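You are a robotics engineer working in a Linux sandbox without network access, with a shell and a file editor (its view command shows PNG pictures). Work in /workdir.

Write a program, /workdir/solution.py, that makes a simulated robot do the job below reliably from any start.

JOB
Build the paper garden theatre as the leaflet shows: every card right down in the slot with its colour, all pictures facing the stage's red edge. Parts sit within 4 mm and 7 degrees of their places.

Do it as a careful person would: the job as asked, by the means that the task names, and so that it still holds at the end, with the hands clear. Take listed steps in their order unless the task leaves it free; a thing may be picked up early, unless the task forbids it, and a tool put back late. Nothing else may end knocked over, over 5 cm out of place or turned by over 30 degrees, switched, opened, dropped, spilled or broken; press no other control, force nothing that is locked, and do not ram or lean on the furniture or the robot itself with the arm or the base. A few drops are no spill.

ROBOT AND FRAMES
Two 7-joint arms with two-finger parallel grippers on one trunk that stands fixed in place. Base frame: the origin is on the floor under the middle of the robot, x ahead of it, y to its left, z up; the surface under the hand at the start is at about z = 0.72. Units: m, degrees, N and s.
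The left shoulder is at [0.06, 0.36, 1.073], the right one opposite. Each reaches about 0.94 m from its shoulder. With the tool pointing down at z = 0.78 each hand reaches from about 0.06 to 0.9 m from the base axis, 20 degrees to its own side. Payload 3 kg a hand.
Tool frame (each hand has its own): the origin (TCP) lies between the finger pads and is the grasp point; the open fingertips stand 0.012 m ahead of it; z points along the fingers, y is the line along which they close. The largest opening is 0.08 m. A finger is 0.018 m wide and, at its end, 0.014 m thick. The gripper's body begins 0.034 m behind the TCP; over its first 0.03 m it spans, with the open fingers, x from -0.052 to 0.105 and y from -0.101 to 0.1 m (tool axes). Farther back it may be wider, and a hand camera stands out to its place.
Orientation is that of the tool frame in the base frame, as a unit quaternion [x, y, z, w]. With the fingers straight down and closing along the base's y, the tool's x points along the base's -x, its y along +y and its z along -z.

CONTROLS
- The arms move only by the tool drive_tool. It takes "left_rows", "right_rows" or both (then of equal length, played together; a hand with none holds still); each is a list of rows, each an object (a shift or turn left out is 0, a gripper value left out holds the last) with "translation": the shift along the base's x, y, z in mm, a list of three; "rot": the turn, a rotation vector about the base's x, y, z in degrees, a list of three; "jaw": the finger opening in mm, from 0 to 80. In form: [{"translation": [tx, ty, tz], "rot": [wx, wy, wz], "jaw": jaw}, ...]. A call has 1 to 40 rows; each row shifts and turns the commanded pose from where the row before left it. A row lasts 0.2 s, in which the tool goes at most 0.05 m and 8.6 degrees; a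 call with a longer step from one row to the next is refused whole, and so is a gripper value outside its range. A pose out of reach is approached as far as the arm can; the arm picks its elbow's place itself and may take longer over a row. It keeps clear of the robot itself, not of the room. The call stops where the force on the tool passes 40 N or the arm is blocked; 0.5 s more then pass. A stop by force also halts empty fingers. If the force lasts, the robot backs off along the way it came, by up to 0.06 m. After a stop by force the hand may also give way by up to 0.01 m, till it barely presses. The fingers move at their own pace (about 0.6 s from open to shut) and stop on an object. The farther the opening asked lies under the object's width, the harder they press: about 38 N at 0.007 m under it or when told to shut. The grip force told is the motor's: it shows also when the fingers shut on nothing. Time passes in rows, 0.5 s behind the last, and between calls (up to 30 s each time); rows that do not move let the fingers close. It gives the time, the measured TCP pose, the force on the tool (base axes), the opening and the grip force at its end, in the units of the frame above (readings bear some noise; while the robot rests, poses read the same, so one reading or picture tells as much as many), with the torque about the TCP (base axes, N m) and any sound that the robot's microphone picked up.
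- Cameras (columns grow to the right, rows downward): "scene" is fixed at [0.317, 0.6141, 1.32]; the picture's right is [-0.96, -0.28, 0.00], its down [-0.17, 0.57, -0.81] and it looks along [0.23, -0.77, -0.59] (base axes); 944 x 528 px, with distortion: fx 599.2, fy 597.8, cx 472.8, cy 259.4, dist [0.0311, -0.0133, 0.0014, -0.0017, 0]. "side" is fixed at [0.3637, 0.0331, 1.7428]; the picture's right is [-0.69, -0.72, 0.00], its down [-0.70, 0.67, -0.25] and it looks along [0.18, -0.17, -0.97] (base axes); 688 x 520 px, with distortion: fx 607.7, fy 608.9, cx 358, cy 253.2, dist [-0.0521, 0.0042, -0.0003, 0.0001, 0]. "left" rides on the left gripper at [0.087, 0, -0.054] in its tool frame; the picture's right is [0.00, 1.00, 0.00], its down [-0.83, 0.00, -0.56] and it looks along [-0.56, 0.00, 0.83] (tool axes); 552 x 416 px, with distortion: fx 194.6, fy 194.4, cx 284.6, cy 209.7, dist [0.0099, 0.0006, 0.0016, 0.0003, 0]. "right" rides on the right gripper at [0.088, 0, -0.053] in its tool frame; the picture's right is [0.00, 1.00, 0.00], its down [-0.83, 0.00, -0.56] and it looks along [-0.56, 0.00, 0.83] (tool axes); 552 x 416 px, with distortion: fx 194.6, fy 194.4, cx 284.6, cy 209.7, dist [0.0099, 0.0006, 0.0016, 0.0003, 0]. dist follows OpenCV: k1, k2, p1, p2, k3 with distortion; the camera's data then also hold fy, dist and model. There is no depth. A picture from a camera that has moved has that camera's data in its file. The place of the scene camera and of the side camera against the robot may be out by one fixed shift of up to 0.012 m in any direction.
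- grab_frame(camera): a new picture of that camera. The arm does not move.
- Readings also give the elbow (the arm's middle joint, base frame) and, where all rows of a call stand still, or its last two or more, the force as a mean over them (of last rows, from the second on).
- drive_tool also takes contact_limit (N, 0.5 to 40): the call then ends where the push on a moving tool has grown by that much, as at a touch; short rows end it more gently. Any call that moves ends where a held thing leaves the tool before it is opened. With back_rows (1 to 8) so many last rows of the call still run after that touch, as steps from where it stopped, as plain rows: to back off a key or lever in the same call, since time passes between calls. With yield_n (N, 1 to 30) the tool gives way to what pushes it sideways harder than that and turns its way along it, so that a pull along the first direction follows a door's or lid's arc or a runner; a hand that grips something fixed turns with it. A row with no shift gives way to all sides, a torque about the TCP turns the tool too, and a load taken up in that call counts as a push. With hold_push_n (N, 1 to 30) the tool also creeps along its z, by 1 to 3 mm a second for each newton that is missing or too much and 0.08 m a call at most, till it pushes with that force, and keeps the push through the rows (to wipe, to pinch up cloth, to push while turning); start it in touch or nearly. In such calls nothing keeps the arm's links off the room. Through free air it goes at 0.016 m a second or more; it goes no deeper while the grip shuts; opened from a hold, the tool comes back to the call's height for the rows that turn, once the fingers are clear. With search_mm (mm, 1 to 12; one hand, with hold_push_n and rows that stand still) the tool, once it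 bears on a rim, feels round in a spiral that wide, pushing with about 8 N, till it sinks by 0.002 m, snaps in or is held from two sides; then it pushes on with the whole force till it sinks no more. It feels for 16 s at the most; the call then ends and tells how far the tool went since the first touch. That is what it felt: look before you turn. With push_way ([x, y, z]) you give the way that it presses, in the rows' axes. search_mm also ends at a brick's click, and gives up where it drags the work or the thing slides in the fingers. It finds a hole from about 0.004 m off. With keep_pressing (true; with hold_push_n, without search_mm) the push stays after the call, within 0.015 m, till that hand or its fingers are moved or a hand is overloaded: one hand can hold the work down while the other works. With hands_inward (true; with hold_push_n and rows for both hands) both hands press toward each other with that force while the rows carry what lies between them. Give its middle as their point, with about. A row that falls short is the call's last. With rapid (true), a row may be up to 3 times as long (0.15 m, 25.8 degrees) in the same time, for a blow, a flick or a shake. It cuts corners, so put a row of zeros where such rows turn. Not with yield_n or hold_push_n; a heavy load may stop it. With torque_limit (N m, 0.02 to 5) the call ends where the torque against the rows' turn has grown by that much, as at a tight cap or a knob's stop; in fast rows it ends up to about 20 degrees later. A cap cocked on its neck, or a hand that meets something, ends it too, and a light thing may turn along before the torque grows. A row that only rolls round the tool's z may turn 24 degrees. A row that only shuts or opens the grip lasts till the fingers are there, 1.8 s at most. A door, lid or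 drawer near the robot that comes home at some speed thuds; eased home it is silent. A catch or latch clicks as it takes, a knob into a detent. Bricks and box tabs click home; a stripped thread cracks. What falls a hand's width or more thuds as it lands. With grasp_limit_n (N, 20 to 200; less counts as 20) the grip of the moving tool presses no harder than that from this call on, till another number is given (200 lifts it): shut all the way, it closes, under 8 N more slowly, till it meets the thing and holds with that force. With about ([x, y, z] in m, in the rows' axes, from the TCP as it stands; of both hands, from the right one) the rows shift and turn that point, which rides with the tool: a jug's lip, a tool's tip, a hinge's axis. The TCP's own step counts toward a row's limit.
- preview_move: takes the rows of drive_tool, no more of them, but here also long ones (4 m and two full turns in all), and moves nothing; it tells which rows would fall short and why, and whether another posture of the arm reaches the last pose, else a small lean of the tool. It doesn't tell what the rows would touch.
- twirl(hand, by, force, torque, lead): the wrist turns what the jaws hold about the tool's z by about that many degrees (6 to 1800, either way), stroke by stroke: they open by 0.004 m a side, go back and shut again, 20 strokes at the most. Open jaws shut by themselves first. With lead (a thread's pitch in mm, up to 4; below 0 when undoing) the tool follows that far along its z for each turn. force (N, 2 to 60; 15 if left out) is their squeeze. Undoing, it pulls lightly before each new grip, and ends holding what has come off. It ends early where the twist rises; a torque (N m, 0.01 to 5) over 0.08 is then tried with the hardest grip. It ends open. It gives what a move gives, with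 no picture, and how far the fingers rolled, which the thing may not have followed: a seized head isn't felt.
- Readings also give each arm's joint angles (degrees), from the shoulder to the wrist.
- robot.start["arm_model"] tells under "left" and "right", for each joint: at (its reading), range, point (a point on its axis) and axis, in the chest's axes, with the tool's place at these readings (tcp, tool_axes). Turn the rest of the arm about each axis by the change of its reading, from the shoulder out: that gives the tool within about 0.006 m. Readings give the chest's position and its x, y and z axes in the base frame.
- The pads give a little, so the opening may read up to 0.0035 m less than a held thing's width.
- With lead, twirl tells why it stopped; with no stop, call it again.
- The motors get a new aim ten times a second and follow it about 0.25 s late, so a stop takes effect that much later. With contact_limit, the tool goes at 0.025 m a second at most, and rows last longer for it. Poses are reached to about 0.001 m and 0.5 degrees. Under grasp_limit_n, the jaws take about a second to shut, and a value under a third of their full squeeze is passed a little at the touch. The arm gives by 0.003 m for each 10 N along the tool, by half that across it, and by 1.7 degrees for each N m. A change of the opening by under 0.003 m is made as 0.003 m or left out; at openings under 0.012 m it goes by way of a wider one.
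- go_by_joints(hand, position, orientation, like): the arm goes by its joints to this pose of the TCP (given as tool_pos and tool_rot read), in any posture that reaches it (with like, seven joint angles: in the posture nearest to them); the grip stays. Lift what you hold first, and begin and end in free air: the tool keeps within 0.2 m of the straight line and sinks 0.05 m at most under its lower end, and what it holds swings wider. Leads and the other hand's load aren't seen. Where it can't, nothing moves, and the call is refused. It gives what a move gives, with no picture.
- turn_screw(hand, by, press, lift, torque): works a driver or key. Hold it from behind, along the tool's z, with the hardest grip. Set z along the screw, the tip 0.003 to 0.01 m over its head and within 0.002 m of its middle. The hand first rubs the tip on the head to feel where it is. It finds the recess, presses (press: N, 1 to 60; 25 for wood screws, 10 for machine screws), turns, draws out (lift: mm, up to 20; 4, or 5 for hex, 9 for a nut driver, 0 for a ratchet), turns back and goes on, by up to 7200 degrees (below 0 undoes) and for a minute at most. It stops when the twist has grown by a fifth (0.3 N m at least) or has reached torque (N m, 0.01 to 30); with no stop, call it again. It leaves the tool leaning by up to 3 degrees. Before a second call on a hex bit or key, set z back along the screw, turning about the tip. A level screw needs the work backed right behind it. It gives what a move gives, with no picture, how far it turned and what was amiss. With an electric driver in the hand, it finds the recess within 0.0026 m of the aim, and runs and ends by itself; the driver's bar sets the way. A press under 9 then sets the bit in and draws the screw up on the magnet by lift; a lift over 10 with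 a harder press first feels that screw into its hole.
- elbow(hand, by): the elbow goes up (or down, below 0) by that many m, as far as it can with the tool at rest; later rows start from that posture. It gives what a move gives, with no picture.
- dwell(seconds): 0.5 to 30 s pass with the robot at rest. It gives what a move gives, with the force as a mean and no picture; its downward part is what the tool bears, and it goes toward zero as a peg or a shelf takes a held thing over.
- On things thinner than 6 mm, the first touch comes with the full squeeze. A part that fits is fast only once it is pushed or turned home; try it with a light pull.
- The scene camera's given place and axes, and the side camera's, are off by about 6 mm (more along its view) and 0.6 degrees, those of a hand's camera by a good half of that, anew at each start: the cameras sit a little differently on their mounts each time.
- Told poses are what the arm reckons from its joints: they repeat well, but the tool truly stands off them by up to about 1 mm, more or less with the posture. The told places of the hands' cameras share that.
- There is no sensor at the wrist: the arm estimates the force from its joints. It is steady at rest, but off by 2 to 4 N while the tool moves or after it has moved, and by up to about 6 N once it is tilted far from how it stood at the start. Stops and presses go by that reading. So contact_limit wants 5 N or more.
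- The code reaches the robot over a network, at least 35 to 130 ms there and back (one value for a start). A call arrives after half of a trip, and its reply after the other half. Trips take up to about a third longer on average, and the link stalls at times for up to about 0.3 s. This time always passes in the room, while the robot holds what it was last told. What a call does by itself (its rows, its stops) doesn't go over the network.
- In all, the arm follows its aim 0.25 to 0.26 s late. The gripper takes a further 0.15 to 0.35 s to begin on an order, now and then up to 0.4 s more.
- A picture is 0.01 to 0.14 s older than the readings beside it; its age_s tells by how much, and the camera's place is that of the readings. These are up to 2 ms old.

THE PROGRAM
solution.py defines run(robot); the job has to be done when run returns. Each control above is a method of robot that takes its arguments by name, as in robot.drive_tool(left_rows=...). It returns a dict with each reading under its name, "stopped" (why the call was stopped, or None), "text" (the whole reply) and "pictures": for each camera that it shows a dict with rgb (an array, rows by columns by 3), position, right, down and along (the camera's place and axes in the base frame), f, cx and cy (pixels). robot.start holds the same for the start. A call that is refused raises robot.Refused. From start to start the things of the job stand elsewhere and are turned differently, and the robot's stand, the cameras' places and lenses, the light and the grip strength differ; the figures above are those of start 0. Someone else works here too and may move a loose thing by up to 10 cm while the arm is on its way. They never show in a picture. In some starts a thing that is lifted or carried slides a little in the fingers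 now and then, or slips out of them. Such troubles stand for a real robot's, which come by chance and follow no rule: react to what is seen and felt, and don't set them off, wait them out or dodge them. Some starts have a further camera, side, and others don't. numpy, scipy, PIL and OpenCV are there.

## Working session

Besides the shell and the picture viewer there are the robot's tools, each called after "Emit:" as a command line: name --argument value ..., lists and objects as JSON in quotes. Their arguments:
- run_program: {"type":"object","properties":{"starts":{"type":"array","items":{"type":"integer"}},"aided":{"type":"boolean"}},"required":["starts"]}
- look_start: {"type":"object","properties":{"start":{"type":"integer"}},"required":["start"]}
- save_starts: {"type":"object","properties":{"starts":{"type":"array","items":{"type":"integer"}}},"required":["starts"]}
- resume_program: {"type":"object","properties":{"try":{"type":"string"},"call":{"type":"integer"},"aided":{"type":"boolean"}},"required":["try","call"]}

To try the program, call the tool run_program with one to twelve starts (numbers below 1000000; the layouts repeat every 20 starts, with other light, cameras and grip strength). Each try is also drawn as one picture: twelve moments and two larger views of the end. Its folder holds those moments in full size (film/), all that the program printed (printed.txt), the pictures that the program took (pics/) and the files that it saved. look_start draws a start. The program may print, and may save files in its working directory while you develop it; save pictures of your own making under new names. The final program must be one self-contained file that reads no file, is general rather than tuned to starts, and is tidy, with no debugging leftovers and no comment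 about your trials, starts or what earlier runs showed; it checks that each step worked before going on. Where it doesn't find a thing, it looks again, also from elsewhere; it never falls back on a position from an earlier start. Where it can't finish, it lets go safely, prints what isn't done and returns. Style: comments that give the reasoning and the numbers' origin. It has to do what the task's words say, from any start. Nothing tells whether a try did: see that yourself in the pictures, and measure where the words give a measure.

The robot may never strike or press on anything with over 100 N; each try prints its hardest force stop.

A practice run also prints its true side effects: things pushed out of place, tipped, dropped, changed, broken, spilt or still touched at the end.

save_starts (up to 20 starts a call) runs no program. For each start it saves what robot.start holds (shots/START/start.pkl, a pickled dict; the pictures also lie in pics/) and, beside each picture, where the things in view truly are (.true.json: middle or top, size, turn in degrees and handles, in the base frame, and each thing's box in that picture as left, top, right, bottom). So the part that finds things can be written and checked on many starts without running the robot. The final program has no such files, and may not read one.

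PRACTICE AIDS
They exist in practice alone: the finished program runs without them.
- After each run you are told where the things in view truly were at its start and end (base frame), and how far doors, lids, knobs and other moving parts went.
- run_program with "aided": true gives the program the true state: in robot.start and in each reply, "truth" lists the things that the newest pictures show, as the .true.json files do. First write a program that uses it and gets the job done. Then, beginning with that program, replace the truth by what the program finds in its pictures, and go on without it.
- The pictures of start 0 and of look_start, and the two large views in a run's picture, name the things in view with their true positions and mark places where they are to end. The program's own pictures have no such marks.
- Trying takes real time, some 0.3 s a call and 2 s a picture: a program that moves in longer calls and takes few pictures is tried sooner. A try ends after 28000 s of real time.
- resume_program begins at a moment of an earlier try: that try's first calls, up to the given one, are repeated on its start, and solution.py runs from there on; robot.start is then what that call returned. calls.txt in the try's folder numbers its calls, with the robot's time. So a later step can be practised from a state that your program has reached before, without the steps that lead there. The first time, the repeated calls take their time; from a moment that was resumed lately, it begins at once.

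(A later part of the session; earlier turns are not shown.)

```bash
cd /workdir && sed -n 1,420p solution.py
```

```text
"""Builds the paper garden theatre with two arms and the cameras on their hands.

1. Survey. The stage is searched for from high up, each hand's camera is calibrated on it,
   and every card is found by matching its known outline and colours to the pictures.
2. Build, in the leaflet's order: ten figures, five wide cards, two combs and the sign.
   Each part is measured from near by, gripped by its faces, handed over if the other arm
   reaches its slot better, lowered by feel, let go and measured again in its slot.
3. Recover. A step that fails raises Trouble. The board is then measured anew, a card that
   has slipped or been moved is searched for and picked up as it lies, and the work goes on.
   Where it lies too cramped for that, it is first slid or carried to where there is room.

Lengths are in mm, angles in degrees and forces in N; poses are 4 x 4 matrices in the robot's
base frame unless they are said to be in another one.
"""
import contextlib
import copy
import itertools
from collections import namedtuple

import cv2
import numpy as np
from scipy.optimize import least_squares, linear_sum_assignment
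from scipy.spatial.transform import Rotation

# ---------------------------------------------------------------------------
# Poses
# ---------------------------------------------------------------------------


def pose(position=(0, 0, 0), axes=None):
    """A 4 x 4 pose, or a stack of them from stacks of positions and axes."""
    axes = np.eye(3) if axes is None else np.asarray(axes)
    out = np.zeros(np.broadcast_shapes(np.shape(position)[:-1], axes.shape[:-2]) + (4, 4))
    out[..., :3, :3], out[..., :3, 3], out[..., 3, 3] = axes, position, 1
    return out


def shift(x=0.0, y=0.0, z=0.0):
    return pose(np.stack(np.broadcast_arrays(x, y, z), -1))


def turn(x=0.0, y=0.0, z=0.0):
    """A turn by a rotation vector in degrees."""
    vectors = np.stack(np.broadcast_arrays(x, y, z), -1)
    axes = Rotation.from_rotvec(vectors.reshape(-1, 3), degrees=True).as_matrix()
    return pose(axes=axes.reshape(vectors.shape + (3,)))


def inverse(a):
    axes = np.swapaxes(a[..., :3, :3], -1, -2)
    return pose(-(axes @ a[..., :3, 3:])[..., 0], axes)


def place(a, points):
    """A point or a list of points as a pose, or each of a stack of poses, places them."""
    origin = a[..., :3, 3] if np.ndim(points) == 1 else a[..., None, :3, 3]
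    return np.asarray(points, float) @ np.swapaxes(a[..., :3, :3], -1, -2) + origin


def step(six):
    """Three shifts and three turns as a pose."""
    six = np.moveaxis(six, -1, 0)
    return shift(*six[:3]) @ turn(*six[3:])


def six_of(a):
    turned = Rotation.from_matrix(a[..., :3, :3]).as_rotvec(degrees=True)
    return np.concatenate([a[..., :3, 3], turned], -1)


def dot(a, b):
    return np.einsum("...i,...i", a, b)


def norm(v):
    return np.sqrt(dot(v, v))


def unit(v):
    return v / np.maximum(norm(v), 1e-9)[..., None]


def arccos(c):
    return np.degrees(np.arccos(np.clip(c, -1, 1)))


def wrapped(degrees):
    return (degrees + 180) % 360 - 180


def angle_between(a, b):
    return arccos(((a[..., :3, :3] * b[..., :3, :3]).sum((-1, -2)) - 1) / 2)


def distance_between(a, b):
    return norm(a[..., :3, 3] - b[..., :3, 3])


def grid(*ranges):
    return np.stack(np.meshgrid(*ranges, indexing="ij"), -1).reshape(-1, len(ranges))


# ---------------------------------------------------------------------------
# The kit. Sizes and colours are the printed kit's own, measured on its cards.
# A card's frame: x to the right as its picture is seen, y up from its foot,
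# z out of the picture. The stage's frame: origin on its top in the middle of
# the third long slot, x away from the red edge, z up.
# ---------------------------------------------------------------------------

CARD = 3.0            # thickness of every card
TAB = 13.0            # the tab that goes into a slot
STAGE_HEIGHT = 17.0   # the stage's top over the board
BOARD = 6.0           # the board's top over the table
STAGE_TOP = 720 + BOARD + STAGE_HEIGHT   # the job's text has the table at about 720 mm
RASTER = 4            # cells per mm of a drawn shape

CREAM, WOOD, LAWN = (235, 226, 204), (177, 146, 109), (175, 190, 144)
LEAF, BARK = (88, 140, 78), (116, 80, 58)


def oval(x, y, a, b=None, angle=0.0, start=0.0, end=360.0):
    t = np.radians(np.linspace(start, end, 33))
    points = np.c_[a * np.cos(t), (b or a) * np.sin(t), 0 * t]
    return place(turn(z=angle), points)[:, :2] + (x, y)


def box(x0, x1, y0, y1):
    return np.array([(x0, y0), (x1, y0), (x1, y1), (x0, y1)], float)


def mirrored(half):
    half = np.array(half, float)
    return np.vstack([half, half[::-1] * (-1, 1)])


def petals(y, count, first, ring, a, b):
    angles = first + np.arange(count) * 360 / count
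    return [oval(ring * np.cos(np.radians(t)), y + ring * np.sin(np.radians(t)), a, b, t)
            for t in angles]


def notch(x, y, depth, mouth):
    """A 3.6 mm cut with a chamfered mouth; depth above 0 cuts upward."""
    way, lip = np.sign(depth), mouth / 2 - 1.8
    return mirrored([(mouth / 2, -way), (mouth / 2, 0), (1.8, way * lip), (1.8, depth)]) + (x, y)


def along_edge(ring, spacing):
    """Evenly spaced points on a closed line, and its direction at each."""
    ring = np.vstack([ring, ring[:1]])
    run = np.r_[0, np.cumsum(np.linalg.norm(np.diff(ring, axis=0), axis=1))]
    count = max(int(run[-1] / spacing), 4)
    at = (np.arange(count) + 0.5) * run[-1] / count
    sides = np.minimum(np.searchsorted(run, at), len(ring) - 1)
    points = np.c_[np.interp(at, run, ring[:, 0]), np.interp(at, run, ring[:, 1])]
    return points, unit(ring[sides] - ring[sides - 1])


def at_level(points, z=0.0):
    return np.c_[points, np.full(len(points), z)]


def chroma(rgb):
    """Colour without brightness: red against green, yellow against blue."""
    r, g, b = np.moveaxis(np.log(np.asarray(rgb, np.float32) + 12), -1, 0)
    return np.stack([r - g, (r + g) / 2 - b], -1)


class Shape:
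    """A flat shape of some thickness, with a picture on its +z face."""

    def __init__(self, plain, cuts=(), paint=(), border=0.0, lines=(), colour=CREAM,
                 back=CREAM, faces=(-CARD / 2, CARD / 2)):
        self.faces, self.back = faces, chroma(back)
        self.corner = np.vstack(list(plain) + [s for _, art in paint for s in art]).min(0) - 12
        size = self.cell(np.vstack(list(plain) + [s for _, art in paint for s in art]).max(0) + 12)
        solid = np.zeros(size[::-1].astype(int), np.uint8)
        picture = np.full(solid.shape + (3,), colour, np.uint8)
        for ink, art in paint:
            self.fill(picture, art, ink)
            self.fill(solid, art, 1)
        # A small card is cut out round its figure, leaving a border, above the tab.
        self.lines = list(lines) + (self.rings_of(solid) if border else [])
        solid = np.uint8(cv2.distanceTransform(1 - solid, cv2.DIST_L2, 5) < border * RASTER)
        solid[:int(self.cell((0, TAB))[1] + 0.5)] = 0
        self.fill(solid, plain, 1)
        cv2.drawContours(solid, cv2.findContours(solid, cv2.RETR_EXTERNAL, 1)[0], -1, 1, -1)
        self.fill(solid, cuts, 0)
        self.rings = self.rings_of(solid)
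        self.distance = (cv2.distanceTransform(1 - solid, cv2.DIST_L2, 5)
                         - cv2.distanceTransform(solid, cv2.DIST_L2, 5)) / RASTER
        self.low, self.high = np.vstack(self.rings).min(0), np.vstack(self.rings).max(0)
        self.middle = np.r_[(self.low + self.high) / 2, np.mean(faces)]
        self.span = np.linalg.norm(self.high - self.low)
        self.radius = np.hypot(self.span, faces[1] - faces[0]) / 2
        self.edges = {"coarse": self.edge_points(self.span / 16),
                      "fine": self.edge_points(min(self.span / 45, 3.0))}

        def colours_at(points):
            return chroma(picture[tuple(self.cell(points).astype(int).T[::-1])])

        # A few spots rate a pose by its colours; many tell the front from the back.
        self.spots = self.inner_points(np.sqrt(solid.sum() / 45) / RASTER, 1.0)
        self.colours = colours_at(self.spots)
        self.face = self.inner_points(self.span / 40, 1.0)
        self.inks = colours_at(self.face)
        self.painted = norm(self.inks - self.back) > 0.25
        # Points on the rims, for clearances.
        rim = np.vstack([along_edge(ring, 4.0)[0] for ring in self.rings])
        levels = np.linspace(*faces, 2 + int((faces[1] - faces[0]) / 10))
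        self.skin = np.vstack([at_level(rim, z) for z in levels])
        self.wires = ([at_level(ring, z) for ring in self.rings for z in faces]
                      + [at_level(line, faces[1]) for line in lines])

    def cell(self, points):
        return (np.asarray(points) - self.corner) * RASTER

    def fill(self, image, polygons, value):
        for polygon in polygons:
            cv2.fillPoly(image, [np.round(16 * (self.cell(polygon) - 0.5)).astype(np.int32)],
                         value, shift=4)

    def rings_of(self, image):
        return [(cv2.approxPolyDP(ring, 1.0, True)[:, 0] + 0.5) / RASTER + self.corner
                for ring in cv2.findContours(image, cv2.RETR_LIST, 1)[0] if len(ring) > 10 * RASTER]

    def outside(self, points):
        """Distance of points from the outline, in its plane; below 0 inside."""
        cells = self.cell(points[..., :2])
        near = np.clip(cells, 0, np.array(self.distance.shape[::-1]) - 1)
        return self.distance[near[..., 1].astype(int), near[..., 0].astype(int)] + norm(cells - near) / RASTER

    def gap(self, points):
        """Distance of points from the solid."""
        return np.maximum(self.outside(points), np.maximum(self.faces[0] - points[..., 2],
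                                                           points[..., 2] - self.faces[1]))

    def inner_points(self, spacing, margin):
        points = grid(*(np.arange(a + spacing / 2, b, spacing) for a, b in zip(self.low, self.high)))
        return points[self.outside(points) < -margin]

    def edge_points(self, spacing):
        """Points and directions of the cut edge and of printed lines, which of them are
        printed, and the way that a card's cut wall faces there."""
        walks = [along_edge(ring, spacing) for ring in self.rings + self.lines]
        points, ways = (np.vstack(a) for a in zip(*walks))
        printed = np.concatenate([np.full(len(w[0]), i >= len(self.rings)) for i, w in enumerate(walks)])
        walls = np.c_[ways[:, 1], -ways[:, 0]]
        walls *= np.sign(self.outside(points + walls) - self.outside(points - walls))[:, None]
        # The foot of a thick plate is blurred by its shadow.
        return points, ways, printed, walls * ~printed[:, None] * (np.ptp(self.faces) <= CARD)


def figure(*paint):
    """A small card: its painted figure on a 16 mm tab with shoulders."""
    foot = mirrored([(6.8, 0), (8, 2), (8, TAB), (10, TAB), (10, TAB + 3)])
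    return Shape([foot], paint=paint, border=1.5)


def flower(*head):
    stalk = [box(-1.9, 1.9, 12, 40), oval(-6.1, 24.6, 9.3, 4, -56), oval(6.1, 26.2, 9.9, 4, 56)]
    return figure((LEAF, stalk), *head)


def wide_card(colour, window=None, paint=()):
    """A 144 x 113 mm card on a 120 mm tab, with two notches on top for the combs."""
    outline = mirrored([(58.5, 0), (60, 2.5), (60, TAB), (72, TAB), (72, 113)])
    cuts = [notch(x, 113, -8, 7) for x in (-56, 56)]
    if window:
        half, top = window
        cuts.append(np.vstack([[(-half, 20), (half, 20)], oval(0, 62, half, top - 62, end=180)]))
    return Shape([outline], cuts, paint, colour=colour)


def comb():
    """A strip with five notches below for the wide cards, and one on top at each end."""
    cuts = [notch(x, 0, 11, 12) for x in range(-60, 61, 30)] + [notch(x, 32, -8, 7) for x in (-69, 69)]
    return Shape([box(-76, 76, 0, 32)], cuts, colour=(125, 62, 62), back=(125, 62, 62))


class Block:
    """A plain box that is only kept clear of and not looked for."""

    def __init__(self, x0, x1, y0, y1, z0, z1):
        self.low, self.high, self.faces = np.array([x0, y0]), np.array([x1, y1]), (z0, z1)
        first, last = np.array([x0, y0, z0]), np.array([x1, y1, z1])
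        self.middle, self.half = (first + last) / 2, (last - first) / 2
        self.radius = norm(self.half)
        self.skin = np.vstack([grid(*(np.linspace(a, b, min(2 + int((b - a) / 8), 20) if i == edge else 2)
                                      for i, (a, b) in enumerate(zip(first, last))))
                               for edge in range(3)])
        self.wires = [at_level(box(x0, x1, y0, y1), z) for z in (z0, (z0 + z1) / 2, z1)] + [
            at_level(box(x0, x1, z0, z1), y)[:, [0, 2, 1]] for y in (y0, y1)]

    def outside(self, points):
        return (np.abs(points[..., :2] - self.middle[:2]) - self.half[:2]).max(-1)

    def gap(self, points):
        beyond = np.abs(points - self.middle) - self.half
        x, y, z = np.moveaxis(beyond, -1, 0)
        return norm(np.maximum(beyond, 0)) + np.minimum(np.maximum(np.maximum(x, y), z), 0)


# A card that stands on the stage's top with its picture toward the red edge.
UPRIGHT = pose(axes=[[0, 0, -1], [-1, 0, 0], [0, 1, 0]])


class Thing:
    """A shape and where it is."""

    def __init__(self, name, shape, where=None):
        self.name, self.shape, self.pose = name, shape, where


# A place for a part in the stage's frame, and how far the part sinks into it.
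Slot = namedtuple("Slot", "pose entry")


class Part(Thing):
    """A card of the kit. Its pose is None while it isn't known."""

    def __init__(self, name, kind, shape, seat):
        super().__init__(name, shape)
        self.kind, self.seat = kind, seat
        self.holder = None    # the slot that it came from
        self.last = None      # where it was known to be before
        self.slipped = None   # where it last slipped out of a hand


def kit_parts():
    """The parts in the leaflet's order; each slot is the one with the part's colour."""
    cards = [
        ("bird", 45, -17, figure(
            (BARK, [box(-3.9, 3.9, TAB, 32)]),
            ((66, 108, 175), [oval(0, 39, 9.9, 7.9, 15), oval(6.9, 48, 5.3),
                              [(-15, 49), (-15, 41.7), (-9.4, 37), (-8.7, 42.4)]]),
            ((228, 158, 60), [[(10.6, 50), (14.7, 48.4), (10.6, 46.5)]]))),
        ("tree", 45, 16, figure(
            ((176, 98, 62), [mirrored([(6, TAB), (7.9, 24)])]),
            (BARK, [box(-1.8, 1.8, 24, 38)]),
            ((58, 112, 58), [oval(0, 49.1, 12.8)]))),
        ("butterfly", 15, -26, flower(
            ((214, 116, 42), [oval(s * 8.4, 52.8, 8, 5.7, s * 45) for s in (-1, 1)]
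             + [oval(s * 6.2, 42, 5.2, 4.2, -s * 45) for s in (-1, 1)]),
            ((62, 46, 38), [oval(0, 47.3, 1.7, 8.8)]))),
        ("lupin", 15, 27, flower(
            ((128, 88, 160), [mirrored([(8, 32), (10.2, 36), (4.6, 60.5), (3, 62)])]))),
        ("tulip", -15, -36, flower(
            ((218, 176, 50), [oval(s * 5.1, 49.4, 5.5, 10.8, -s * 12) for s in (-1, 0, 1)]))),
        ("daisy", -15, 36, flower(
            ((240, 238, 232), petals(48.2, 10, 0, 7.5, 5.5, 2.9)),
            ((218, 170, 45), [oval(0, 48.2, 3.9)]))),
        ("watering can", -78, -50, figure(
            ((62, 150, 150), [box(-9, 7, TAB, 40), oval(-9, 28.2, 6.1, 6.7), oval(13, 37.2, 2.2),
                              [(7, 19.5), (15, 36.3), (11, 38), (7, 28)]]))),
        ("toadstool", -78, 45, figure(
            ((218, 200, 156), [box(-6, 6, TAB, 32)]),
            ((175, 68, 60), [oval(0, 31.2, 15, end=180)]))),
        ("rose", -45, -41, flower(
            ((212, 126, 148), petals(47.2, 5, 90, 6.7, 5.8, 5.8) + [oval(0, 47.2, 5)]))),
        ("gate", -45, 0, figure(
            ((140, 94, 58), [mirrored([(3.3, TAB), (3.3, 40), (0, 44.6)]) + (x, 0)
                             for x in (-11.4, -3.8, 3.8, 11.4)]))),
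        ("backdrop", 60, 0, wide_card((165, 198, 222), paint=[
            ((140, 180, 105), [box(-72, 72, 0, 54)])])),
        ("green arch", 30, 0, wide_card((140, 185, 120), (37, 87))),
        ("yellow arch", 0, 0, wide_card((232, 208, 110), (44, 91))),
        ("purple arch", -30, 0, wide_card((180, 152, 205), (52, 94))),
        ("pink arch", -60, 0, wide_card((235, 160, 175), (59, 98))),
    ]
    parts = [Part(name, "figure" if shape.span < 100 else "wide", shape,
                  Slot(shift(x, y, -TAB) @ UPRIGHT, TAB))
             for name, x, y, shape in cards]
    # The wide cards stand 100 mm over the stage. A comb's 11 mm notches go into
    # their 8 mm ones, and the sign's 8 mm notches into the combs' 8 mm ones.
    for name, y in (("right comb", -56), ("left comb", 56)):
        parts.append(Part(name, "comb", comb(), Slot(shift(0, y, 80.5) @ turn(z=90) @ UPRIGHT, 19.5)))
    sign = Shape([box(-69, 69, 0, 22), oval(0, 22, 50, 18, end=180)],
                 [notch(x, 0, 8, 7) for x in (-56, 56)],
                 [((215, 110, 125), [oval(x, 13, 7) for x in (-39, 39)] + [oval(0, 29, 5)])],
                 lines=[oval(x, 13, 7) for x in (-39, 39)])
    return parts + [Part("sign", "sign", sign, Slot(shift(-69, 0, 96.5) @ UPRIGHT, 16.0))]


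def stage_shape(parts):
    """The stage with its coloured dots, which lie symmetric and so measure best."""
    dots, slots = [], []
    for part in parts:
        x, y = part.seat.pose[:2, 3]
        if part.kind == "figure":
            dots.append(oval(x - 8, y, 4.2))
            slots.append(box(x - 2, x + 2, y - 9, y + 9))
        elif part.kind == "wide":
            dots += [oval(x, -71, 5.3), oval(x, 71, 5.3)]
            slots.append(box(x - 2, x + 2, -61, 61))
    shape = Shape([box(-95, 75, -80, 80)], lines=dots, colour=LAWN, faces=(-STAGE_HEIGHT, 0))
    shape.wires += map(at_level, slots)
    return shape


# The gripper, in its tool frame, from the robot's description; a finger thickens
# from 14 mm at its pad toward its root. Profiles are drawn in the tool's y and z.
PROFILE = pose(axes=[[0, 0, 1], [1, 0, 0], [0, 1, 0]])
SIDES = turn(z=[0, 180])
FINGERTIP = 12.0
FINGER = Shape([[(0, FINGERTIP), (14, FINGERTIP), (14, -4), (24, -20), (29, -34), (0, -34)]],
               faces=(-9.5, 9.5))
PALM = Block(-101, 101, -100, -34, -33, 33)
BRACKETS = Block(-32, 32, -95, -34, -52, 105)
WRIST = Block(-60, 60, -270, -100, -60, 60)
PAD = np.array([(x, 0, z) for x in (-7, -3.5, 0, 3.5, 7) for z in (-3, 0, 3, 6, 9)], float)


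def gripper(tool, jaw):
    """The solids of a gripper; its camera sits inside the last one."""
    fingers = [Thing("finger", FINGER, tool @ side @ shift(y=jaw / 2) @ PROFILE) for side in SIDES]
    return fingers + [Thing("hand", shape, tool @ PROFILE) for shape in (PALM, WRIST, BRACKETS)]


# ---------------------------------------------------------------------------
```

```bash
cd /workdir && sed -n 1340,1475p solution.py
```

```text
        be by way of the open space over the board's front."""
        def free(path, need, things=None):
            return (hand.usage(path).max() < limit and hand.arm_gap(path).min() >= min(apart - 5, 0)
                    and self.air(hand, path, things).min() >= need)

        def across(first, last):
            return next((path for path in glides(first, last) if free(path, MARGIN)), None)

        def first_whole(ways):
            return next((legs for legs in ways if all(leg is not None for leg in legs)), None)

        start = hand.tool
        limit, apart = max(1.12, hand.usage(start).max() + 0.05), hand.arm_gap(np.array([start, goal])).min()
        snug = min(self.air(hand, goal[None])[0], 3.0) - 0.5
        rises, falls, tried = [start[None]], [goal[None]], None
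        for level in min(start[2, 3], goal[2, 3]) + np.arange(0, 400, 10):
            rise = next(glides(start, shift(z=level - start[2, 3]) @ start))
            fall = next(glides(shift(z=level - goal[2, 3]) @ goal, goal))
            # Straight up is the way out of anywhere, unless the other hand is there.
            if level > start[2, 3] and free(rise, 2.0, hand.other.solids()):
                rises.append(rise)
            if level > goal[2, 3] and free(fall, snug):
                falls.append(fall)
            if tried != len(rises) + len(falls):
                tried, middle = len(rises) + len(falls), across(rises[-1][-1], falls[-1][0])
                if middle is not None:
                    return [rises[-1], middle, falls[-1]]
        spots = place(self.room.stage.pose if self.room.stage.pose is not None else hand.rest,
                      grid([-130, -230], hand.side * np.array([0, 150, 300]), [180, 260]))
        for spot, like in itertools.product(spots, (start, goal)):
            via = pose(spot, like[:3, :3])
            there = first_whole([rise, across(rise[-1], via)] for rise in rises[::-4])
            onward = there and first_whole([across(via, fall[0]), fall] for fall in falls[::-4])
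            if onward:
                return there + onward
        raise NoWay(f"the {hand.name} hand has no free way")

    def glide(self, hand, path, **options):
        """Follow a path through the air, and back off if something is met."""
        before = hand.force
        stopped = hand.follow(path, 25.0 if hand.part else 40.0, **options)
        # The board slides at 15 N, long before the robot would stop by itself.
        if stopped or norm(hand.force - before) > 11:
            passed = np.argmin(distance_between(path, hand.tool) + angle_between(path, hand.tool))
            hand.move(path[max(passed - 5, 0)], pace=12.0)
            raise Trouble(f"the {hand.name} hand met something on its way")

    def draw_back(self, hand):
        """Get out of a tight spot, as beside the other hand, by a short straight move."""
        def room(path):
            return np.minimum(self.air(hand, path), MARGIN + hand.arm_gap(path) / 4)

        ways = unit(grid(*[[0, -1, 1]] * 3))
        paths = [np.linspace(hand.tool, pose(70 * way) @ hand.tool, 20) for way in ways]
        now, limit = room(hand.tool[None])[0], max(1.12, hand.usage(hand.tool).max() + 0.05)
        gains = [room(path).mean() if room(path).min() > now - 1 and hand.usage(path).max() < limit
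                 else -np.inf for path in paths]
        if max(gains) > now + 0.5:
            self.glide(hand, paths[np.argmax(gains)])

    def go(self, hand, goal):
        """Go the free way to a pose, or as far along it as the arm gets."""
        try:
            paths = self.way(hand, goal)
        except NoWay:
            self.draw_back(hand)
            paths = self.way(hand, goal)
        legs = []
        for path in paths:
            # After each eighth of a turn the elbow is seen to.
            turned = angle_between(path[1:], path[:-1]).sum()
            cuts = np.linspace(0, len(path) - 1, 2 + int(turned / 50)).astype(int)
            legs += [path[a:b + 1] for a, b in zip(cuts, cuts[1:]) if b > a]
        for path in legs:
            for _ in range(3):
                if hand.is_at(path[-1]):
                    break
                # Rows count from the commanded pose, so the start's small error goes along.
                self.glide(hand, path, still=2 * (path is legs[-1]))
                hand.tuck_elbow()
                path = next(glides(hand.tool, path[-1]))
            if not hand.is_at(path[-1]):
                return

    def unwind(self, hand):
        """Bring the arm back to an easy posture, from higher up if that gives it the room."""
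        for _ in range(4):
            path = hand.unwinding()
            if self.air(hand, path).min() >= MARGIN:
                for first in range(0, len(path) - 1, 20):
                    self.glide(hand, path[first:first + 21])
                return
            rise = next(glides(hand.tool, shift(z=35) @ hand.tool))
            apart = hand.arm_gap(rise)
            if self.air(hand, rise, hand.other.solids()).min() < 2 or apart[-1] < min(apart[0], 0):
                return
            self.glide(hand, rise)

    def travel(self, hand, goal):
        """Go to a pose. If the arm has wound itself up, or the robot holds it back from the
        other one, it first gets out of that and then goes there again."""
        self.go(hand, goal)
        if hand.is_wound_up():
            self.unwind(hand)
        elif not hand.is_at(goal):
            self.draw_back(hand)
        if not hand.is_at(goal):
            self.go(hand, goal)
        if not hand.is_at(goal):
            raise NoWay(f"the {hand.name} hand doesn't get there")

    def park(self, hand):
        self.travel(hand, hand.rest)

    def meeting(self, part, hand, grip, other_grip):
        """Where a hand can hold a part out to the other one with ease, low over the free
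        front of the board, each pointing toward the other; with what that costs."""
        right, left = (grip, other_grip)[::-hand.side]
        across = unit(right[:3, 2] - left[:3, 2])
        down = unit(right[:3, 2] + left[:3, 2] + 0.01 * np.cross(across, right[:3, 1] + 0.1 * right[:3, 0]))
        frame = pose((right[:3, 3] + left[:3, 3]) / 2, np.c_[np.cross(down, across), across, -down])
        y, z, yaw, roll, pitch = grid([0, -50, 50], [130, 170, 210, 250], [0, -25, 25], [0, -20, 20],
                                      np.arange(0, 360, 20)).T
        spots = place(self.room.stage.pose, np.c_[0 * y - 125, y, z])
        spots[:, 0] = np.maximum(spots[:, 0], 470)   # nearer, the arms are in each other's way
        poses = pose(spots) @ turn(z=yaw) @ turn(x=roll) @ turn(y=pitch) @ inverse(frame)
        costs = z / 300 + sum(np.maximum(who.strain(poses @ g), who.strain(poses @ g @ shift(z=-STANDOFF)))
                              for who, g in ((hand, grip), (hand.other, other_grip)))

        def cramped(i):
            movers = gripper(poses[i] @ grip, 80) + gripper(poses[i] @ other_grip, 80)
            air = gaps(movers + [Thing("load", part.shape, poses[i])],
                       self.room.kit(part) + self.room.furniture, MARGIN + SAG)
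            return np.where(air < MARGIN + SAG, np.inf, 0)

        best, total = cheapest(costs, cramped)
```

Emit:
run_program --starts '[1003,1026,1051,1069,1094,1117]'

```text
start 1003: the program ran to its end; ended at 1256 s after 758 calls; force stops 0; side effects: none; picture: runs/043_start1003/film.png
truly, at the start (base frame, m): card rose middle [0.615, -0.31, 0.756], turned -90.0 degrees; card tulip middle [0.615, -0.378, 0.757], turned -90.0 degrees; card daisy middle [0.615, -0.446, 0.757], turned -90.0 degrees; card lupin middle [0.615, -0.514, 0.758], turned -90.0 degrees; card toadstool middle [0.69, -0.31, 0.75], turned -90.0 degrees; card bird middle [0.69, -0.378, 0.753], turned -90.0 degrees; card butterfly middle [0.69, -0.446, 0.756], turned -90.0 degrees; card watering can middle [0.69, -0.514, 0.747], turned -90.0 degrees; card clipped tree middle [0.765, -0.31, 0.758], turned -90.0 degrees; card gate middle [0.765, -0.378, 0.749], turned -90.0 degrees; card backdrop middle [0.842, 0.03, 0.782], turned -90.0 degrees; card arch middle [0.668, 0.03, 0.782], turned -90.0 degrees; card arch middle [0.784, 0.03, 0.782], turned -90.0 degrees; card arch middle [0.61, 0.03, 0.782], turned -90.0 degrees; card arch middle [0.726, 0.03, 0.782], turned -90.0 degrees; card comb middle [0.73, 0.145, 0.742], turned 0.0 degrees
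truly, at the end (base frame, m): card rose middle [0.716, -0.212, 0.76], turned -90.0 degrees; card tulip middle [0.746, -0.207, 0.761], turned -90.0 degrees; card daisy middle [0.746, -0.134, 0.761], turned -90.0 degrees; card lupin middle [0.776, -0.143, 0.762], turned -90.0 degrees; card toadstool middle [0.683, -0.125, 0.754], turned -90.0 degrees; card bird middle [0.806, -0.187, 0.757], turned -90.0 degrees; card butterfly middle [0.776, -0.196, 0.76], turned -90.0 degrees; card watering can middle [0.683, -0.221, 0.751], turned -90.0 degrees; card clipped tree middle [0.806, -0.154, 0.762], turned -90.0 degrees; card gate middle [0.715, -0.171, 0.753], turned -90.0 degrees; card backdrop middle [0.821, -0.17, 0.786], turned -90.0 degrees; card arch middle [0.791, -0.17, 0.786], turned -90.0 degrees; card arch middle [0.761, -0.17, 0.786], turned -90.0 degrees; card arch middle [0.731, -0.171, 0.786], turned -90.0 degrees; card arch middle [0.701, -0.171, 0.786], turned -90.0 degrees; card comb middle [0.761, -0.226, 0.839], turned 0.0 degrees
The theatre is built.

start 1026: the program ran to its end; ended at 1157 s after 710 calls; force stops 0; side effects: none; picture: runs/043_start1026/film.png
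truly, at the start (base frame, m): card rose middle [0.515, -0.31, 0.756], turned -90.0 degrees; card tulip middle [0.515, -0.378, 0.757], turned -90.0 degrees; card daisy middle [0.515, -0.446, 0.757], turned -90.0 degrees; card lupin middle [0.515, -0.514, 0.758], turned -90.0 degrees; card toadstool middle [0.59, -0.31, 0.75], turned -90.0 degrees; card bird middle [0.59, -0.378, 0.753], turned -90.0 degrees; card butterfly middle [0.59, -0.446, 0.756], turned -90.0 degrees; card watering can middle [0.59, -0.514, 0.747], turned -90.0 degrees; card clipped tree middle [0.665, -0.31, 0.758], turned -90.0 degrees; card gate middle [0.665, -0.378, 0.749], turned -90.0 degrees; card backdrop middle [0.742, 0.03, 0.782], turned -90.0 degrees; card arch middle [0.568, 0.03, 0.782], turned -90.0 degrees; card arch middle [0.684, 0.03, 0.782], turned -90.0 degrees; card arch middle [0.51, 0.03, 0.782], turned -90.0 degrees; card arch middle [0.626, 0.03, 0.782], turned -90.0 degrees; card comb middle [0.63, 0.145, 0.742], turned 0.0 degrees
truly, at the end (base frame, m): card rose middle [0.614, -0.211, 0.76], turned -90.0 degrees; card tulip middle [0.644, -0.206, 0.761], turned -90.0 degrees; card daisy middle [0.645, -0.134, 0.761], turned -90.0 degrees; card toadstool middle [0.582, -0.125, 0.754], turned -90.0 degrees; card bird middle [0.705, -0.187, 0.757], turned -90.0 degrees; card butterfly middle [0.675, -0.197, 0.76], turned -90.0 degrees; card watering can middle [0.581, -0.22, 0.751], turned -90.0 degrees; card clipped tree middle [0.705, -0.154, 0.762], turned -90.0 degrees; card gate middle [0.615, -0.17, 0.753], turned -90.0 degrees; card backdrop middle [0.72, -0.171, 0.786], turned -90.0 degrees; card arch middle [0.69, -0.171, 0.786], turned -90.0 degrees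; card arch middle [0.66, -0.171, 0.786], turned -90.0 degrees; card arch middle [0.63, -0.17, 0.786], turned -90.0 degrees; card arch middle [0.6, -0.17, 0.786], turned -90.0 degrees; card comb middle [0.66, -0.227, 0.839], turned 0.0 degrees; card comb middle [0.66, -0.114, 0.839], turned 0.0 degrees
The theatre is built.

start 1051: the program ran to its end; ended at 1155 s after 741 calls; force stops 0; side effects: none; picture: runs/043_start1051/film.png
truly, at the start (base frame, m): card rose middle [0.465, -0.16, 0.756], turned -90.0 degrees; card tulip middle [0.465, -0.228, 0.757], turned -90.0 degrees; card daisy middle [0.465, -0.296, 0.757], turned -90.0 degrees; card lupin middle [0.465, -0.364, 0.758], turned -90.0 degrees; card toadstool middle [0.54, -0.16, 0.75], turned -90.0 degrees; card bird middle [0.54, -0.228, 0.753], turned -90.0 degrees; card butterfly middle [0.54, -0.296, 0.756], turned -90.0 degrees; card watering can middle [0.54, -0.364, 0.747], turned -90.0 degrees; card clipped tree middle [0.615, -0.16, 0.758], turned -90.0 degrees; card gate middle [0.615, -0.228, 0.749], turned -90.0 degrees; card backdrop middle [0.692, 0.18, 0.782], turned -90.0 degrees; card arch middle [0.518, 0.18, 0.782], turned -90.0 degrees; card arch middle [0.634, 0.18, 0.782], turned -90.0 degrees; card arch middle [0.46, 0.18, 0.782], turned -90.0 degrees; card arch middle [0.576, 0.18, 0.782], turned -90.0 degrees; card comb middle [0.58, 0.295, 0.742], turned 0.0 degrees
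truly, at the end (base frame, m): card rose middle [0.565, -0.062, 0.76], turned -90.0 degrees; card tulip middle [0.595, -0.057, 0.761], turned -90.0 degrees; card daisy middle [0.595, 0.016, 0.761], turned -90.0 degrees; card lupin middle [0.625, 0.006, 0.762], turned -90.0 degrees; card toadstool middle [0.532, 0.025, 0.754], turned -90.0 degrees; card bird middle [0.655, -0.038, 0.757], turned -90.0 degrees; card butterfly middle [0.625, -0.047, 0.76], turned -90.0 degrees; card watering can middle [0.532, -0.071, 0.751], turned -90.0 degrees; card clipped tree middle [0.655, -0.004, 0.762], turned -90.0 degrees; card gate middle [0.565, -0.021, 0.753], turned -90.0 degrees; card backdrop middle [0.67, -0.02, 0.786], turned -90.0 degrees; card arch middle [0.64, -0.02, 0.786], turned -90.0 degrees; card arch middle [0.61, -0.02, 0.786], turned -90.0 degrees; card arch middle [0.58, -0.02, 0.786], turned -90.0 degrees; card arch middle [0.55, -0.021, 0.786], turned -90.0 degrees; card comb middle [0.609, 0.036, 0.839], turned 0.0 degrees
The theatre is built.

start 1069: the program ran to its end; ended at 1375 s after 825 calls; force stops 0; side effects: none; picture: runs/043_start1069/film.png
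truly, at the start (base frame, m): card rose middle [0.515, -0.36, 0.756], turned -90.0 degrees; card tulip middle [0.515, -0.428, 0.757], turned -90.0 degrees; card daisy middle [0.515, -0.496, 0.757], turned -90.0 degrees; card lupin middle [0.515, -0.564, 0.758], turned -90.0 degrees; card toadstool middle [0.59, -0.36, 0.75], turned -90.0 degrees; card bird middle [0.59, -0.428, 0.753], turned -90.0 degrees; card butterfly middle [0.59, -0.496, 0.756], turned -90.0 degrees; card watering can middle [0.59, -0.564, 0.747], turned -90.0 degrees; card clipped tree middle [0.665, -0.36, 0.758], turned -90.0 degrees; card gate middle [0.665, -0.428, 0.749], turned -90.0 degrees; card backdrop middle [0.742, -0.02, 0.782], turned -90.0 degrees; card arch middle [0.568, -0.02, 0.782], turned -90.0 degrees; card arch middle [0.684, -0.02, 0.782], turned -90.0 degrees; card arch middle [0.51, -0.02, 0.782], turned -90.0 degrees; card arch middle [0.626, -0.02, 0.782], turned -90.0 degrees; card comb middle [0.63, 0.095, 0.742], turned 0.0 degrees
truly, at the end (base frame, m): card rose middle [0.614, -0.262, 0.76], turned -90.0 degrees; card tulip middle [0.645, -0.257, 0.761], turned -90.0 degrees; card daisy middle [0.645, -0.184, 0.761], turned -90.0 degrees; card lupin middle [0.675, -0.193, 0.762], turned -90.0 degrees; card toadstool middle [0.582, -0.175, 0.754], turned -90.0 degrees; card bird middle [0.704, -0.238, 0.757], turned -90.0 degrees; card butterfly middle [0.674, -0.247, 0.76], turned -90.0 degrees; card watering can middle [0.581, -0.271, 0.751], turned -90.0 degrees; card clipped tree middle [0.704, -0.205, 0.762], turned -90.0 degrees; card gate middle [0.615, -0.22, 0.753], turned -90.0 degrees; card backdrop middle [0.72, -0.221, 0.786], turned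 -90.0 degrees; card arch middle [0.69, -0.221, 0.786], turned -90.0 degrees; card arch middle [0.659, -0.221, 0.786], turned -90.0 degrees; card arch middle [0.629, -0.221, 0.786], turned -90.0 degrees; card arch middle [0.6, -0.221, 0.786], turned -90.0 degrees; card comb middle [0.66, -0.277, 0.839], turned 0.0 degrees
the butterfly slipped out of the right hand; looking again
the sign slipped out of the right hand; looking again
The theatre is built.

start 1094: the program ran to its end; ended at 1615 s after 972 calls; force stops 0; side effects: none; picture: runs/043_start1094/film.png
truly, at the start (base frame, m): card rose middle [0.415, -0.16, 0.756], turned -90.0 degrees; card tulip middle [0.415, -0.228, 0.757], turned -90.0 degrees; card daisy middle [0.415, -0.296, 0.757], turned -90.0 degrees; card lupin middle [0.415, -0.364, 0.758], turned -90.0 degrees; card toadstool middle [0.49, -0.16, 0.75], turned -90.0 degrees; card bird middle [0.49, -0.228, 0.753], turned -90.0 degrees; card butterfly middle [0.49, -0.296, 0.756], turned -90.0 degrees; card watering can middle [0.49, -0.364, 0.747], turned -90.0 degrees; card clipped tree middle [0.565, -0.16, 0.758], turned -90.0 degrees; card gate middle [0.565, -0.228, 0.749], turned -90.0 degrees; card backdrop middle [0.642, 0.18, 0.782], turned -90.0 degrees; card arch middle [0.468, 0.18, 0.782], turned -90.0 degrees; card arch middle [0.584, 0.18, 0.782], turned -90.0 degrees; card arch middle [0.41, 0.18, 0.782], turned -90.0 degrees; card arch middle [0.526, 0.18, 0.782], turned -90.0 degrees; card comb middle [0.53, 0.295, 0.742], turned 0.0 degrees
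truly, at the end (base frame, m): card rose middle [0.514, -0.062, 0.76], turned -90.0 degrees; card tulip middle [0.545, -0.057, 0.761], turned -90.0 degrees; card daisy middle [0.544, 0.015, 0.761], turned -90.0 degrees; card lupin middle [0.574, 0.007, 0.762], turned -90.0 degrees; card toadstool middle [0.481, 0.025, 0.754], turned -90.0 degrees; card bird middle [0.604, -0.037, 0.757], turned -90.0 degrees; card butterfly middle [0.575, -0.047, 0.76], turned -90.0 degrees; card watering can middle [0.481, -0.071, 0.751], turned -90.0 degrees; card clipped tree middle [0.605, -0.005, 0.762], turned -90.0 degrees; card gate middle [0.514, -0.021, 0.753], turned -90.0 degrees; card backdrop middle [0.619, -0.021, 0.786], turned -90.0 degrees; card arch middle [0.589, -0.021, 0.786], turned -90.0 degrees; card arch middle [0.559, -0.021, 0.786], turned -90.0 degrees; card arch middle [0.529, -0.021, 0.786], turned -90.0 degrees; card arch middle [0.499, -0.021, 0.786], turned -90.0 degrees; card comb middle [0.559, -0.077, 0.839], turned 0.0 degrees
the green arch slipped out of the left hand; looking again
the right comb doesn't go into its slot; looking again
the right hand has no free way; looking again
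the left comb doesn't go into its slot; looking again
The theatre is built.

start 1117: the program ran to its end; ended at 1140 s after 715 calls; force stops 0; side effects: none; picture: runs/043_start1117/film.png
truly, at the start (base frame, m): card rose middle [0.465, -0.21, 0.756], turned -90.0 degrees; card tulip middle [0.465, -0.278, 0.757], turned -90.0 degrees; card daisy middle [0.465, -0.346, 0.757], turned -90.0 degrees; card lupin middle [0.465, -0.414, 0.758], turned -90.0 degrees; card toadstool middle [0.54, -0.21, 0.75], turned -90.0 degrees; card bird middle [0.54, -0.278, 0.753], turned -90.0 degrees; card butterfly middle [0.54, -0.346, 0.756], turned -90.0 degrees; card watering can middle [0.54, -0.414, 0.747], turned -90.0 degrees; card clipped tree middle [0.615, -0.21, 0.758], turned -90.0 degrees; card gate middle [0.615, -0.278, 0.749], turned -90.0 degrees; card backdrop middle [0.692, 0.13, 0.782], turned -90.0 degrees; card arch middle [0.518, 0.13, 0.782], turned -90.0 degrees; card arch middle [0.634, 0.13, 0.782], turned -90.0 degrees; card arch middle [0.46, 0.13, 0.782], turned -90.0 degrees; card arch middle [0.576, 0.13, 0.782], turned -90.0 degrees; card comb middle [0.58, 0.245, 0.742], turned 0.0 degrees
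truly, at the end (base frame, m): card rose middle [0.565, -0.112, 0.76], turned -90.0 degrees; card tulip middle [0.595, -0.107, 0.761], turned -90.0 degrees; card daisy middle [0.595, -0.035, 0.761], turned -90.0 degrees; card lupin middle [0.625, -0.044, 0.762], turned -90.0 degrees; card toadstool middle [0.532, -0.025, 0.754], turned -90.0 degrees; card bird middle [0.655, -0.088, 0.757], turned -90.0 degrees; card butterfly middle [0.625, -0.097, 0.76], turned -90.0 degrees; card watering can middle [0.532, -0.121, 0.751], turned -90.0 degrees; card clipped tree middle [0.655, -0.055, 0.762], turned -90.0 degrees; card gate middle [0.565, -0.07, 0.753], turned -90.0 degrees; card backdrop middle [0.67, -0.07, 0.786], turned -90.0 degrees; card arch middle [0.64, -0.07, 0.786], turned -90.0 degrees; card arch middle [0.61, -0.07, 0.786], turned -90.0 degrees; card arch middle [0.58, -0.07, 0.786], turned -90.0 degrees; card arch middle [0.55, -0.071, 0.786], turned -90.0 degrees; card comb middle [0.61, -0.126, 0.839], turned 0.0 degrees
The theatre is built.
```

```bash
cd /workdir && cmp solution.py /tmp/solution_fix.py && echo same; ls runs | tail -8; cat dev/ends.py; python3 dev/ends.py 043 -2
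```

```text
same
041_start911
042_start911
043_start1003
043_start1026
043_start1051
043_start1069
043_start1094
043_start1117
import sys,glob,cv2,numpy as np
run=int(sys.argv[1]); k=int(sys.argv[2]) if len(sys.argv)>2 else -2; ims=[]
for d in sorted(glob.glob(f'/workdir/runs/{run:03d}_*')):
    im=cv2.imread(sorted(glob.glob(d+'/pics/*.png'),key=lambda f:int(f.split('/')[-1].split('_')[0]))[k])
    im=cv2.resize(im,(552,416)); im=np.uint8(255*(im/255.)**0.75)
    cv2.putText(im,d.split('start')[-1],(5,22),0,0.8,(0,255,255),2); ims.append(im)
while len(ims)%3: ims.append(0*ims[0])
cv2.imwrite('/workdir/v/a.png',np.vstack([np.hstack(ims[i:i+3]) for i in range(0,len(ims),3)]))
```

View /workdir/v/a.png

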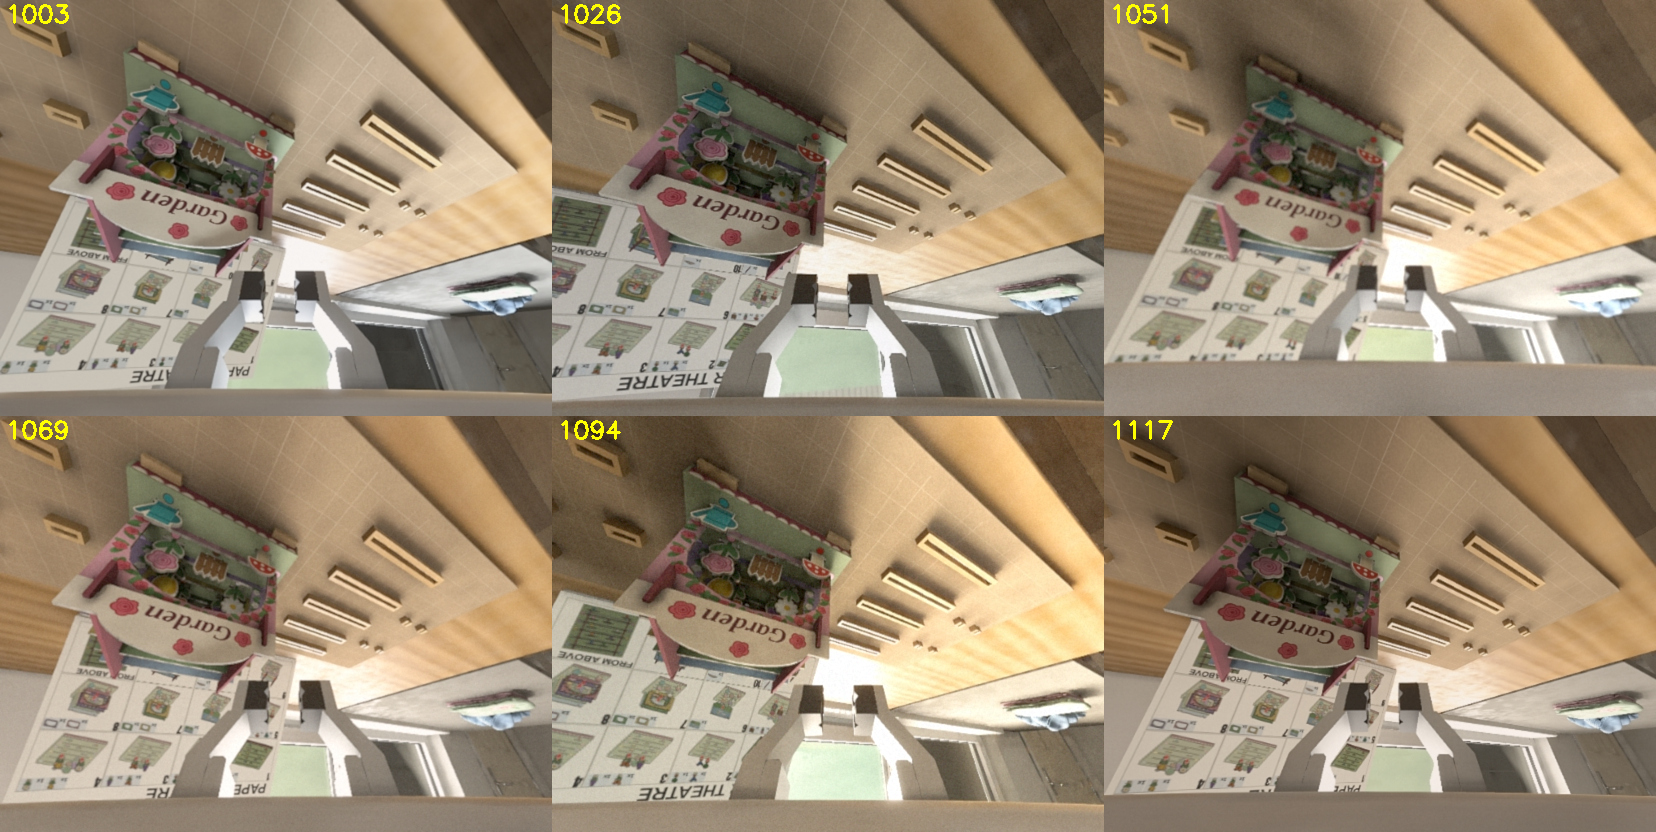

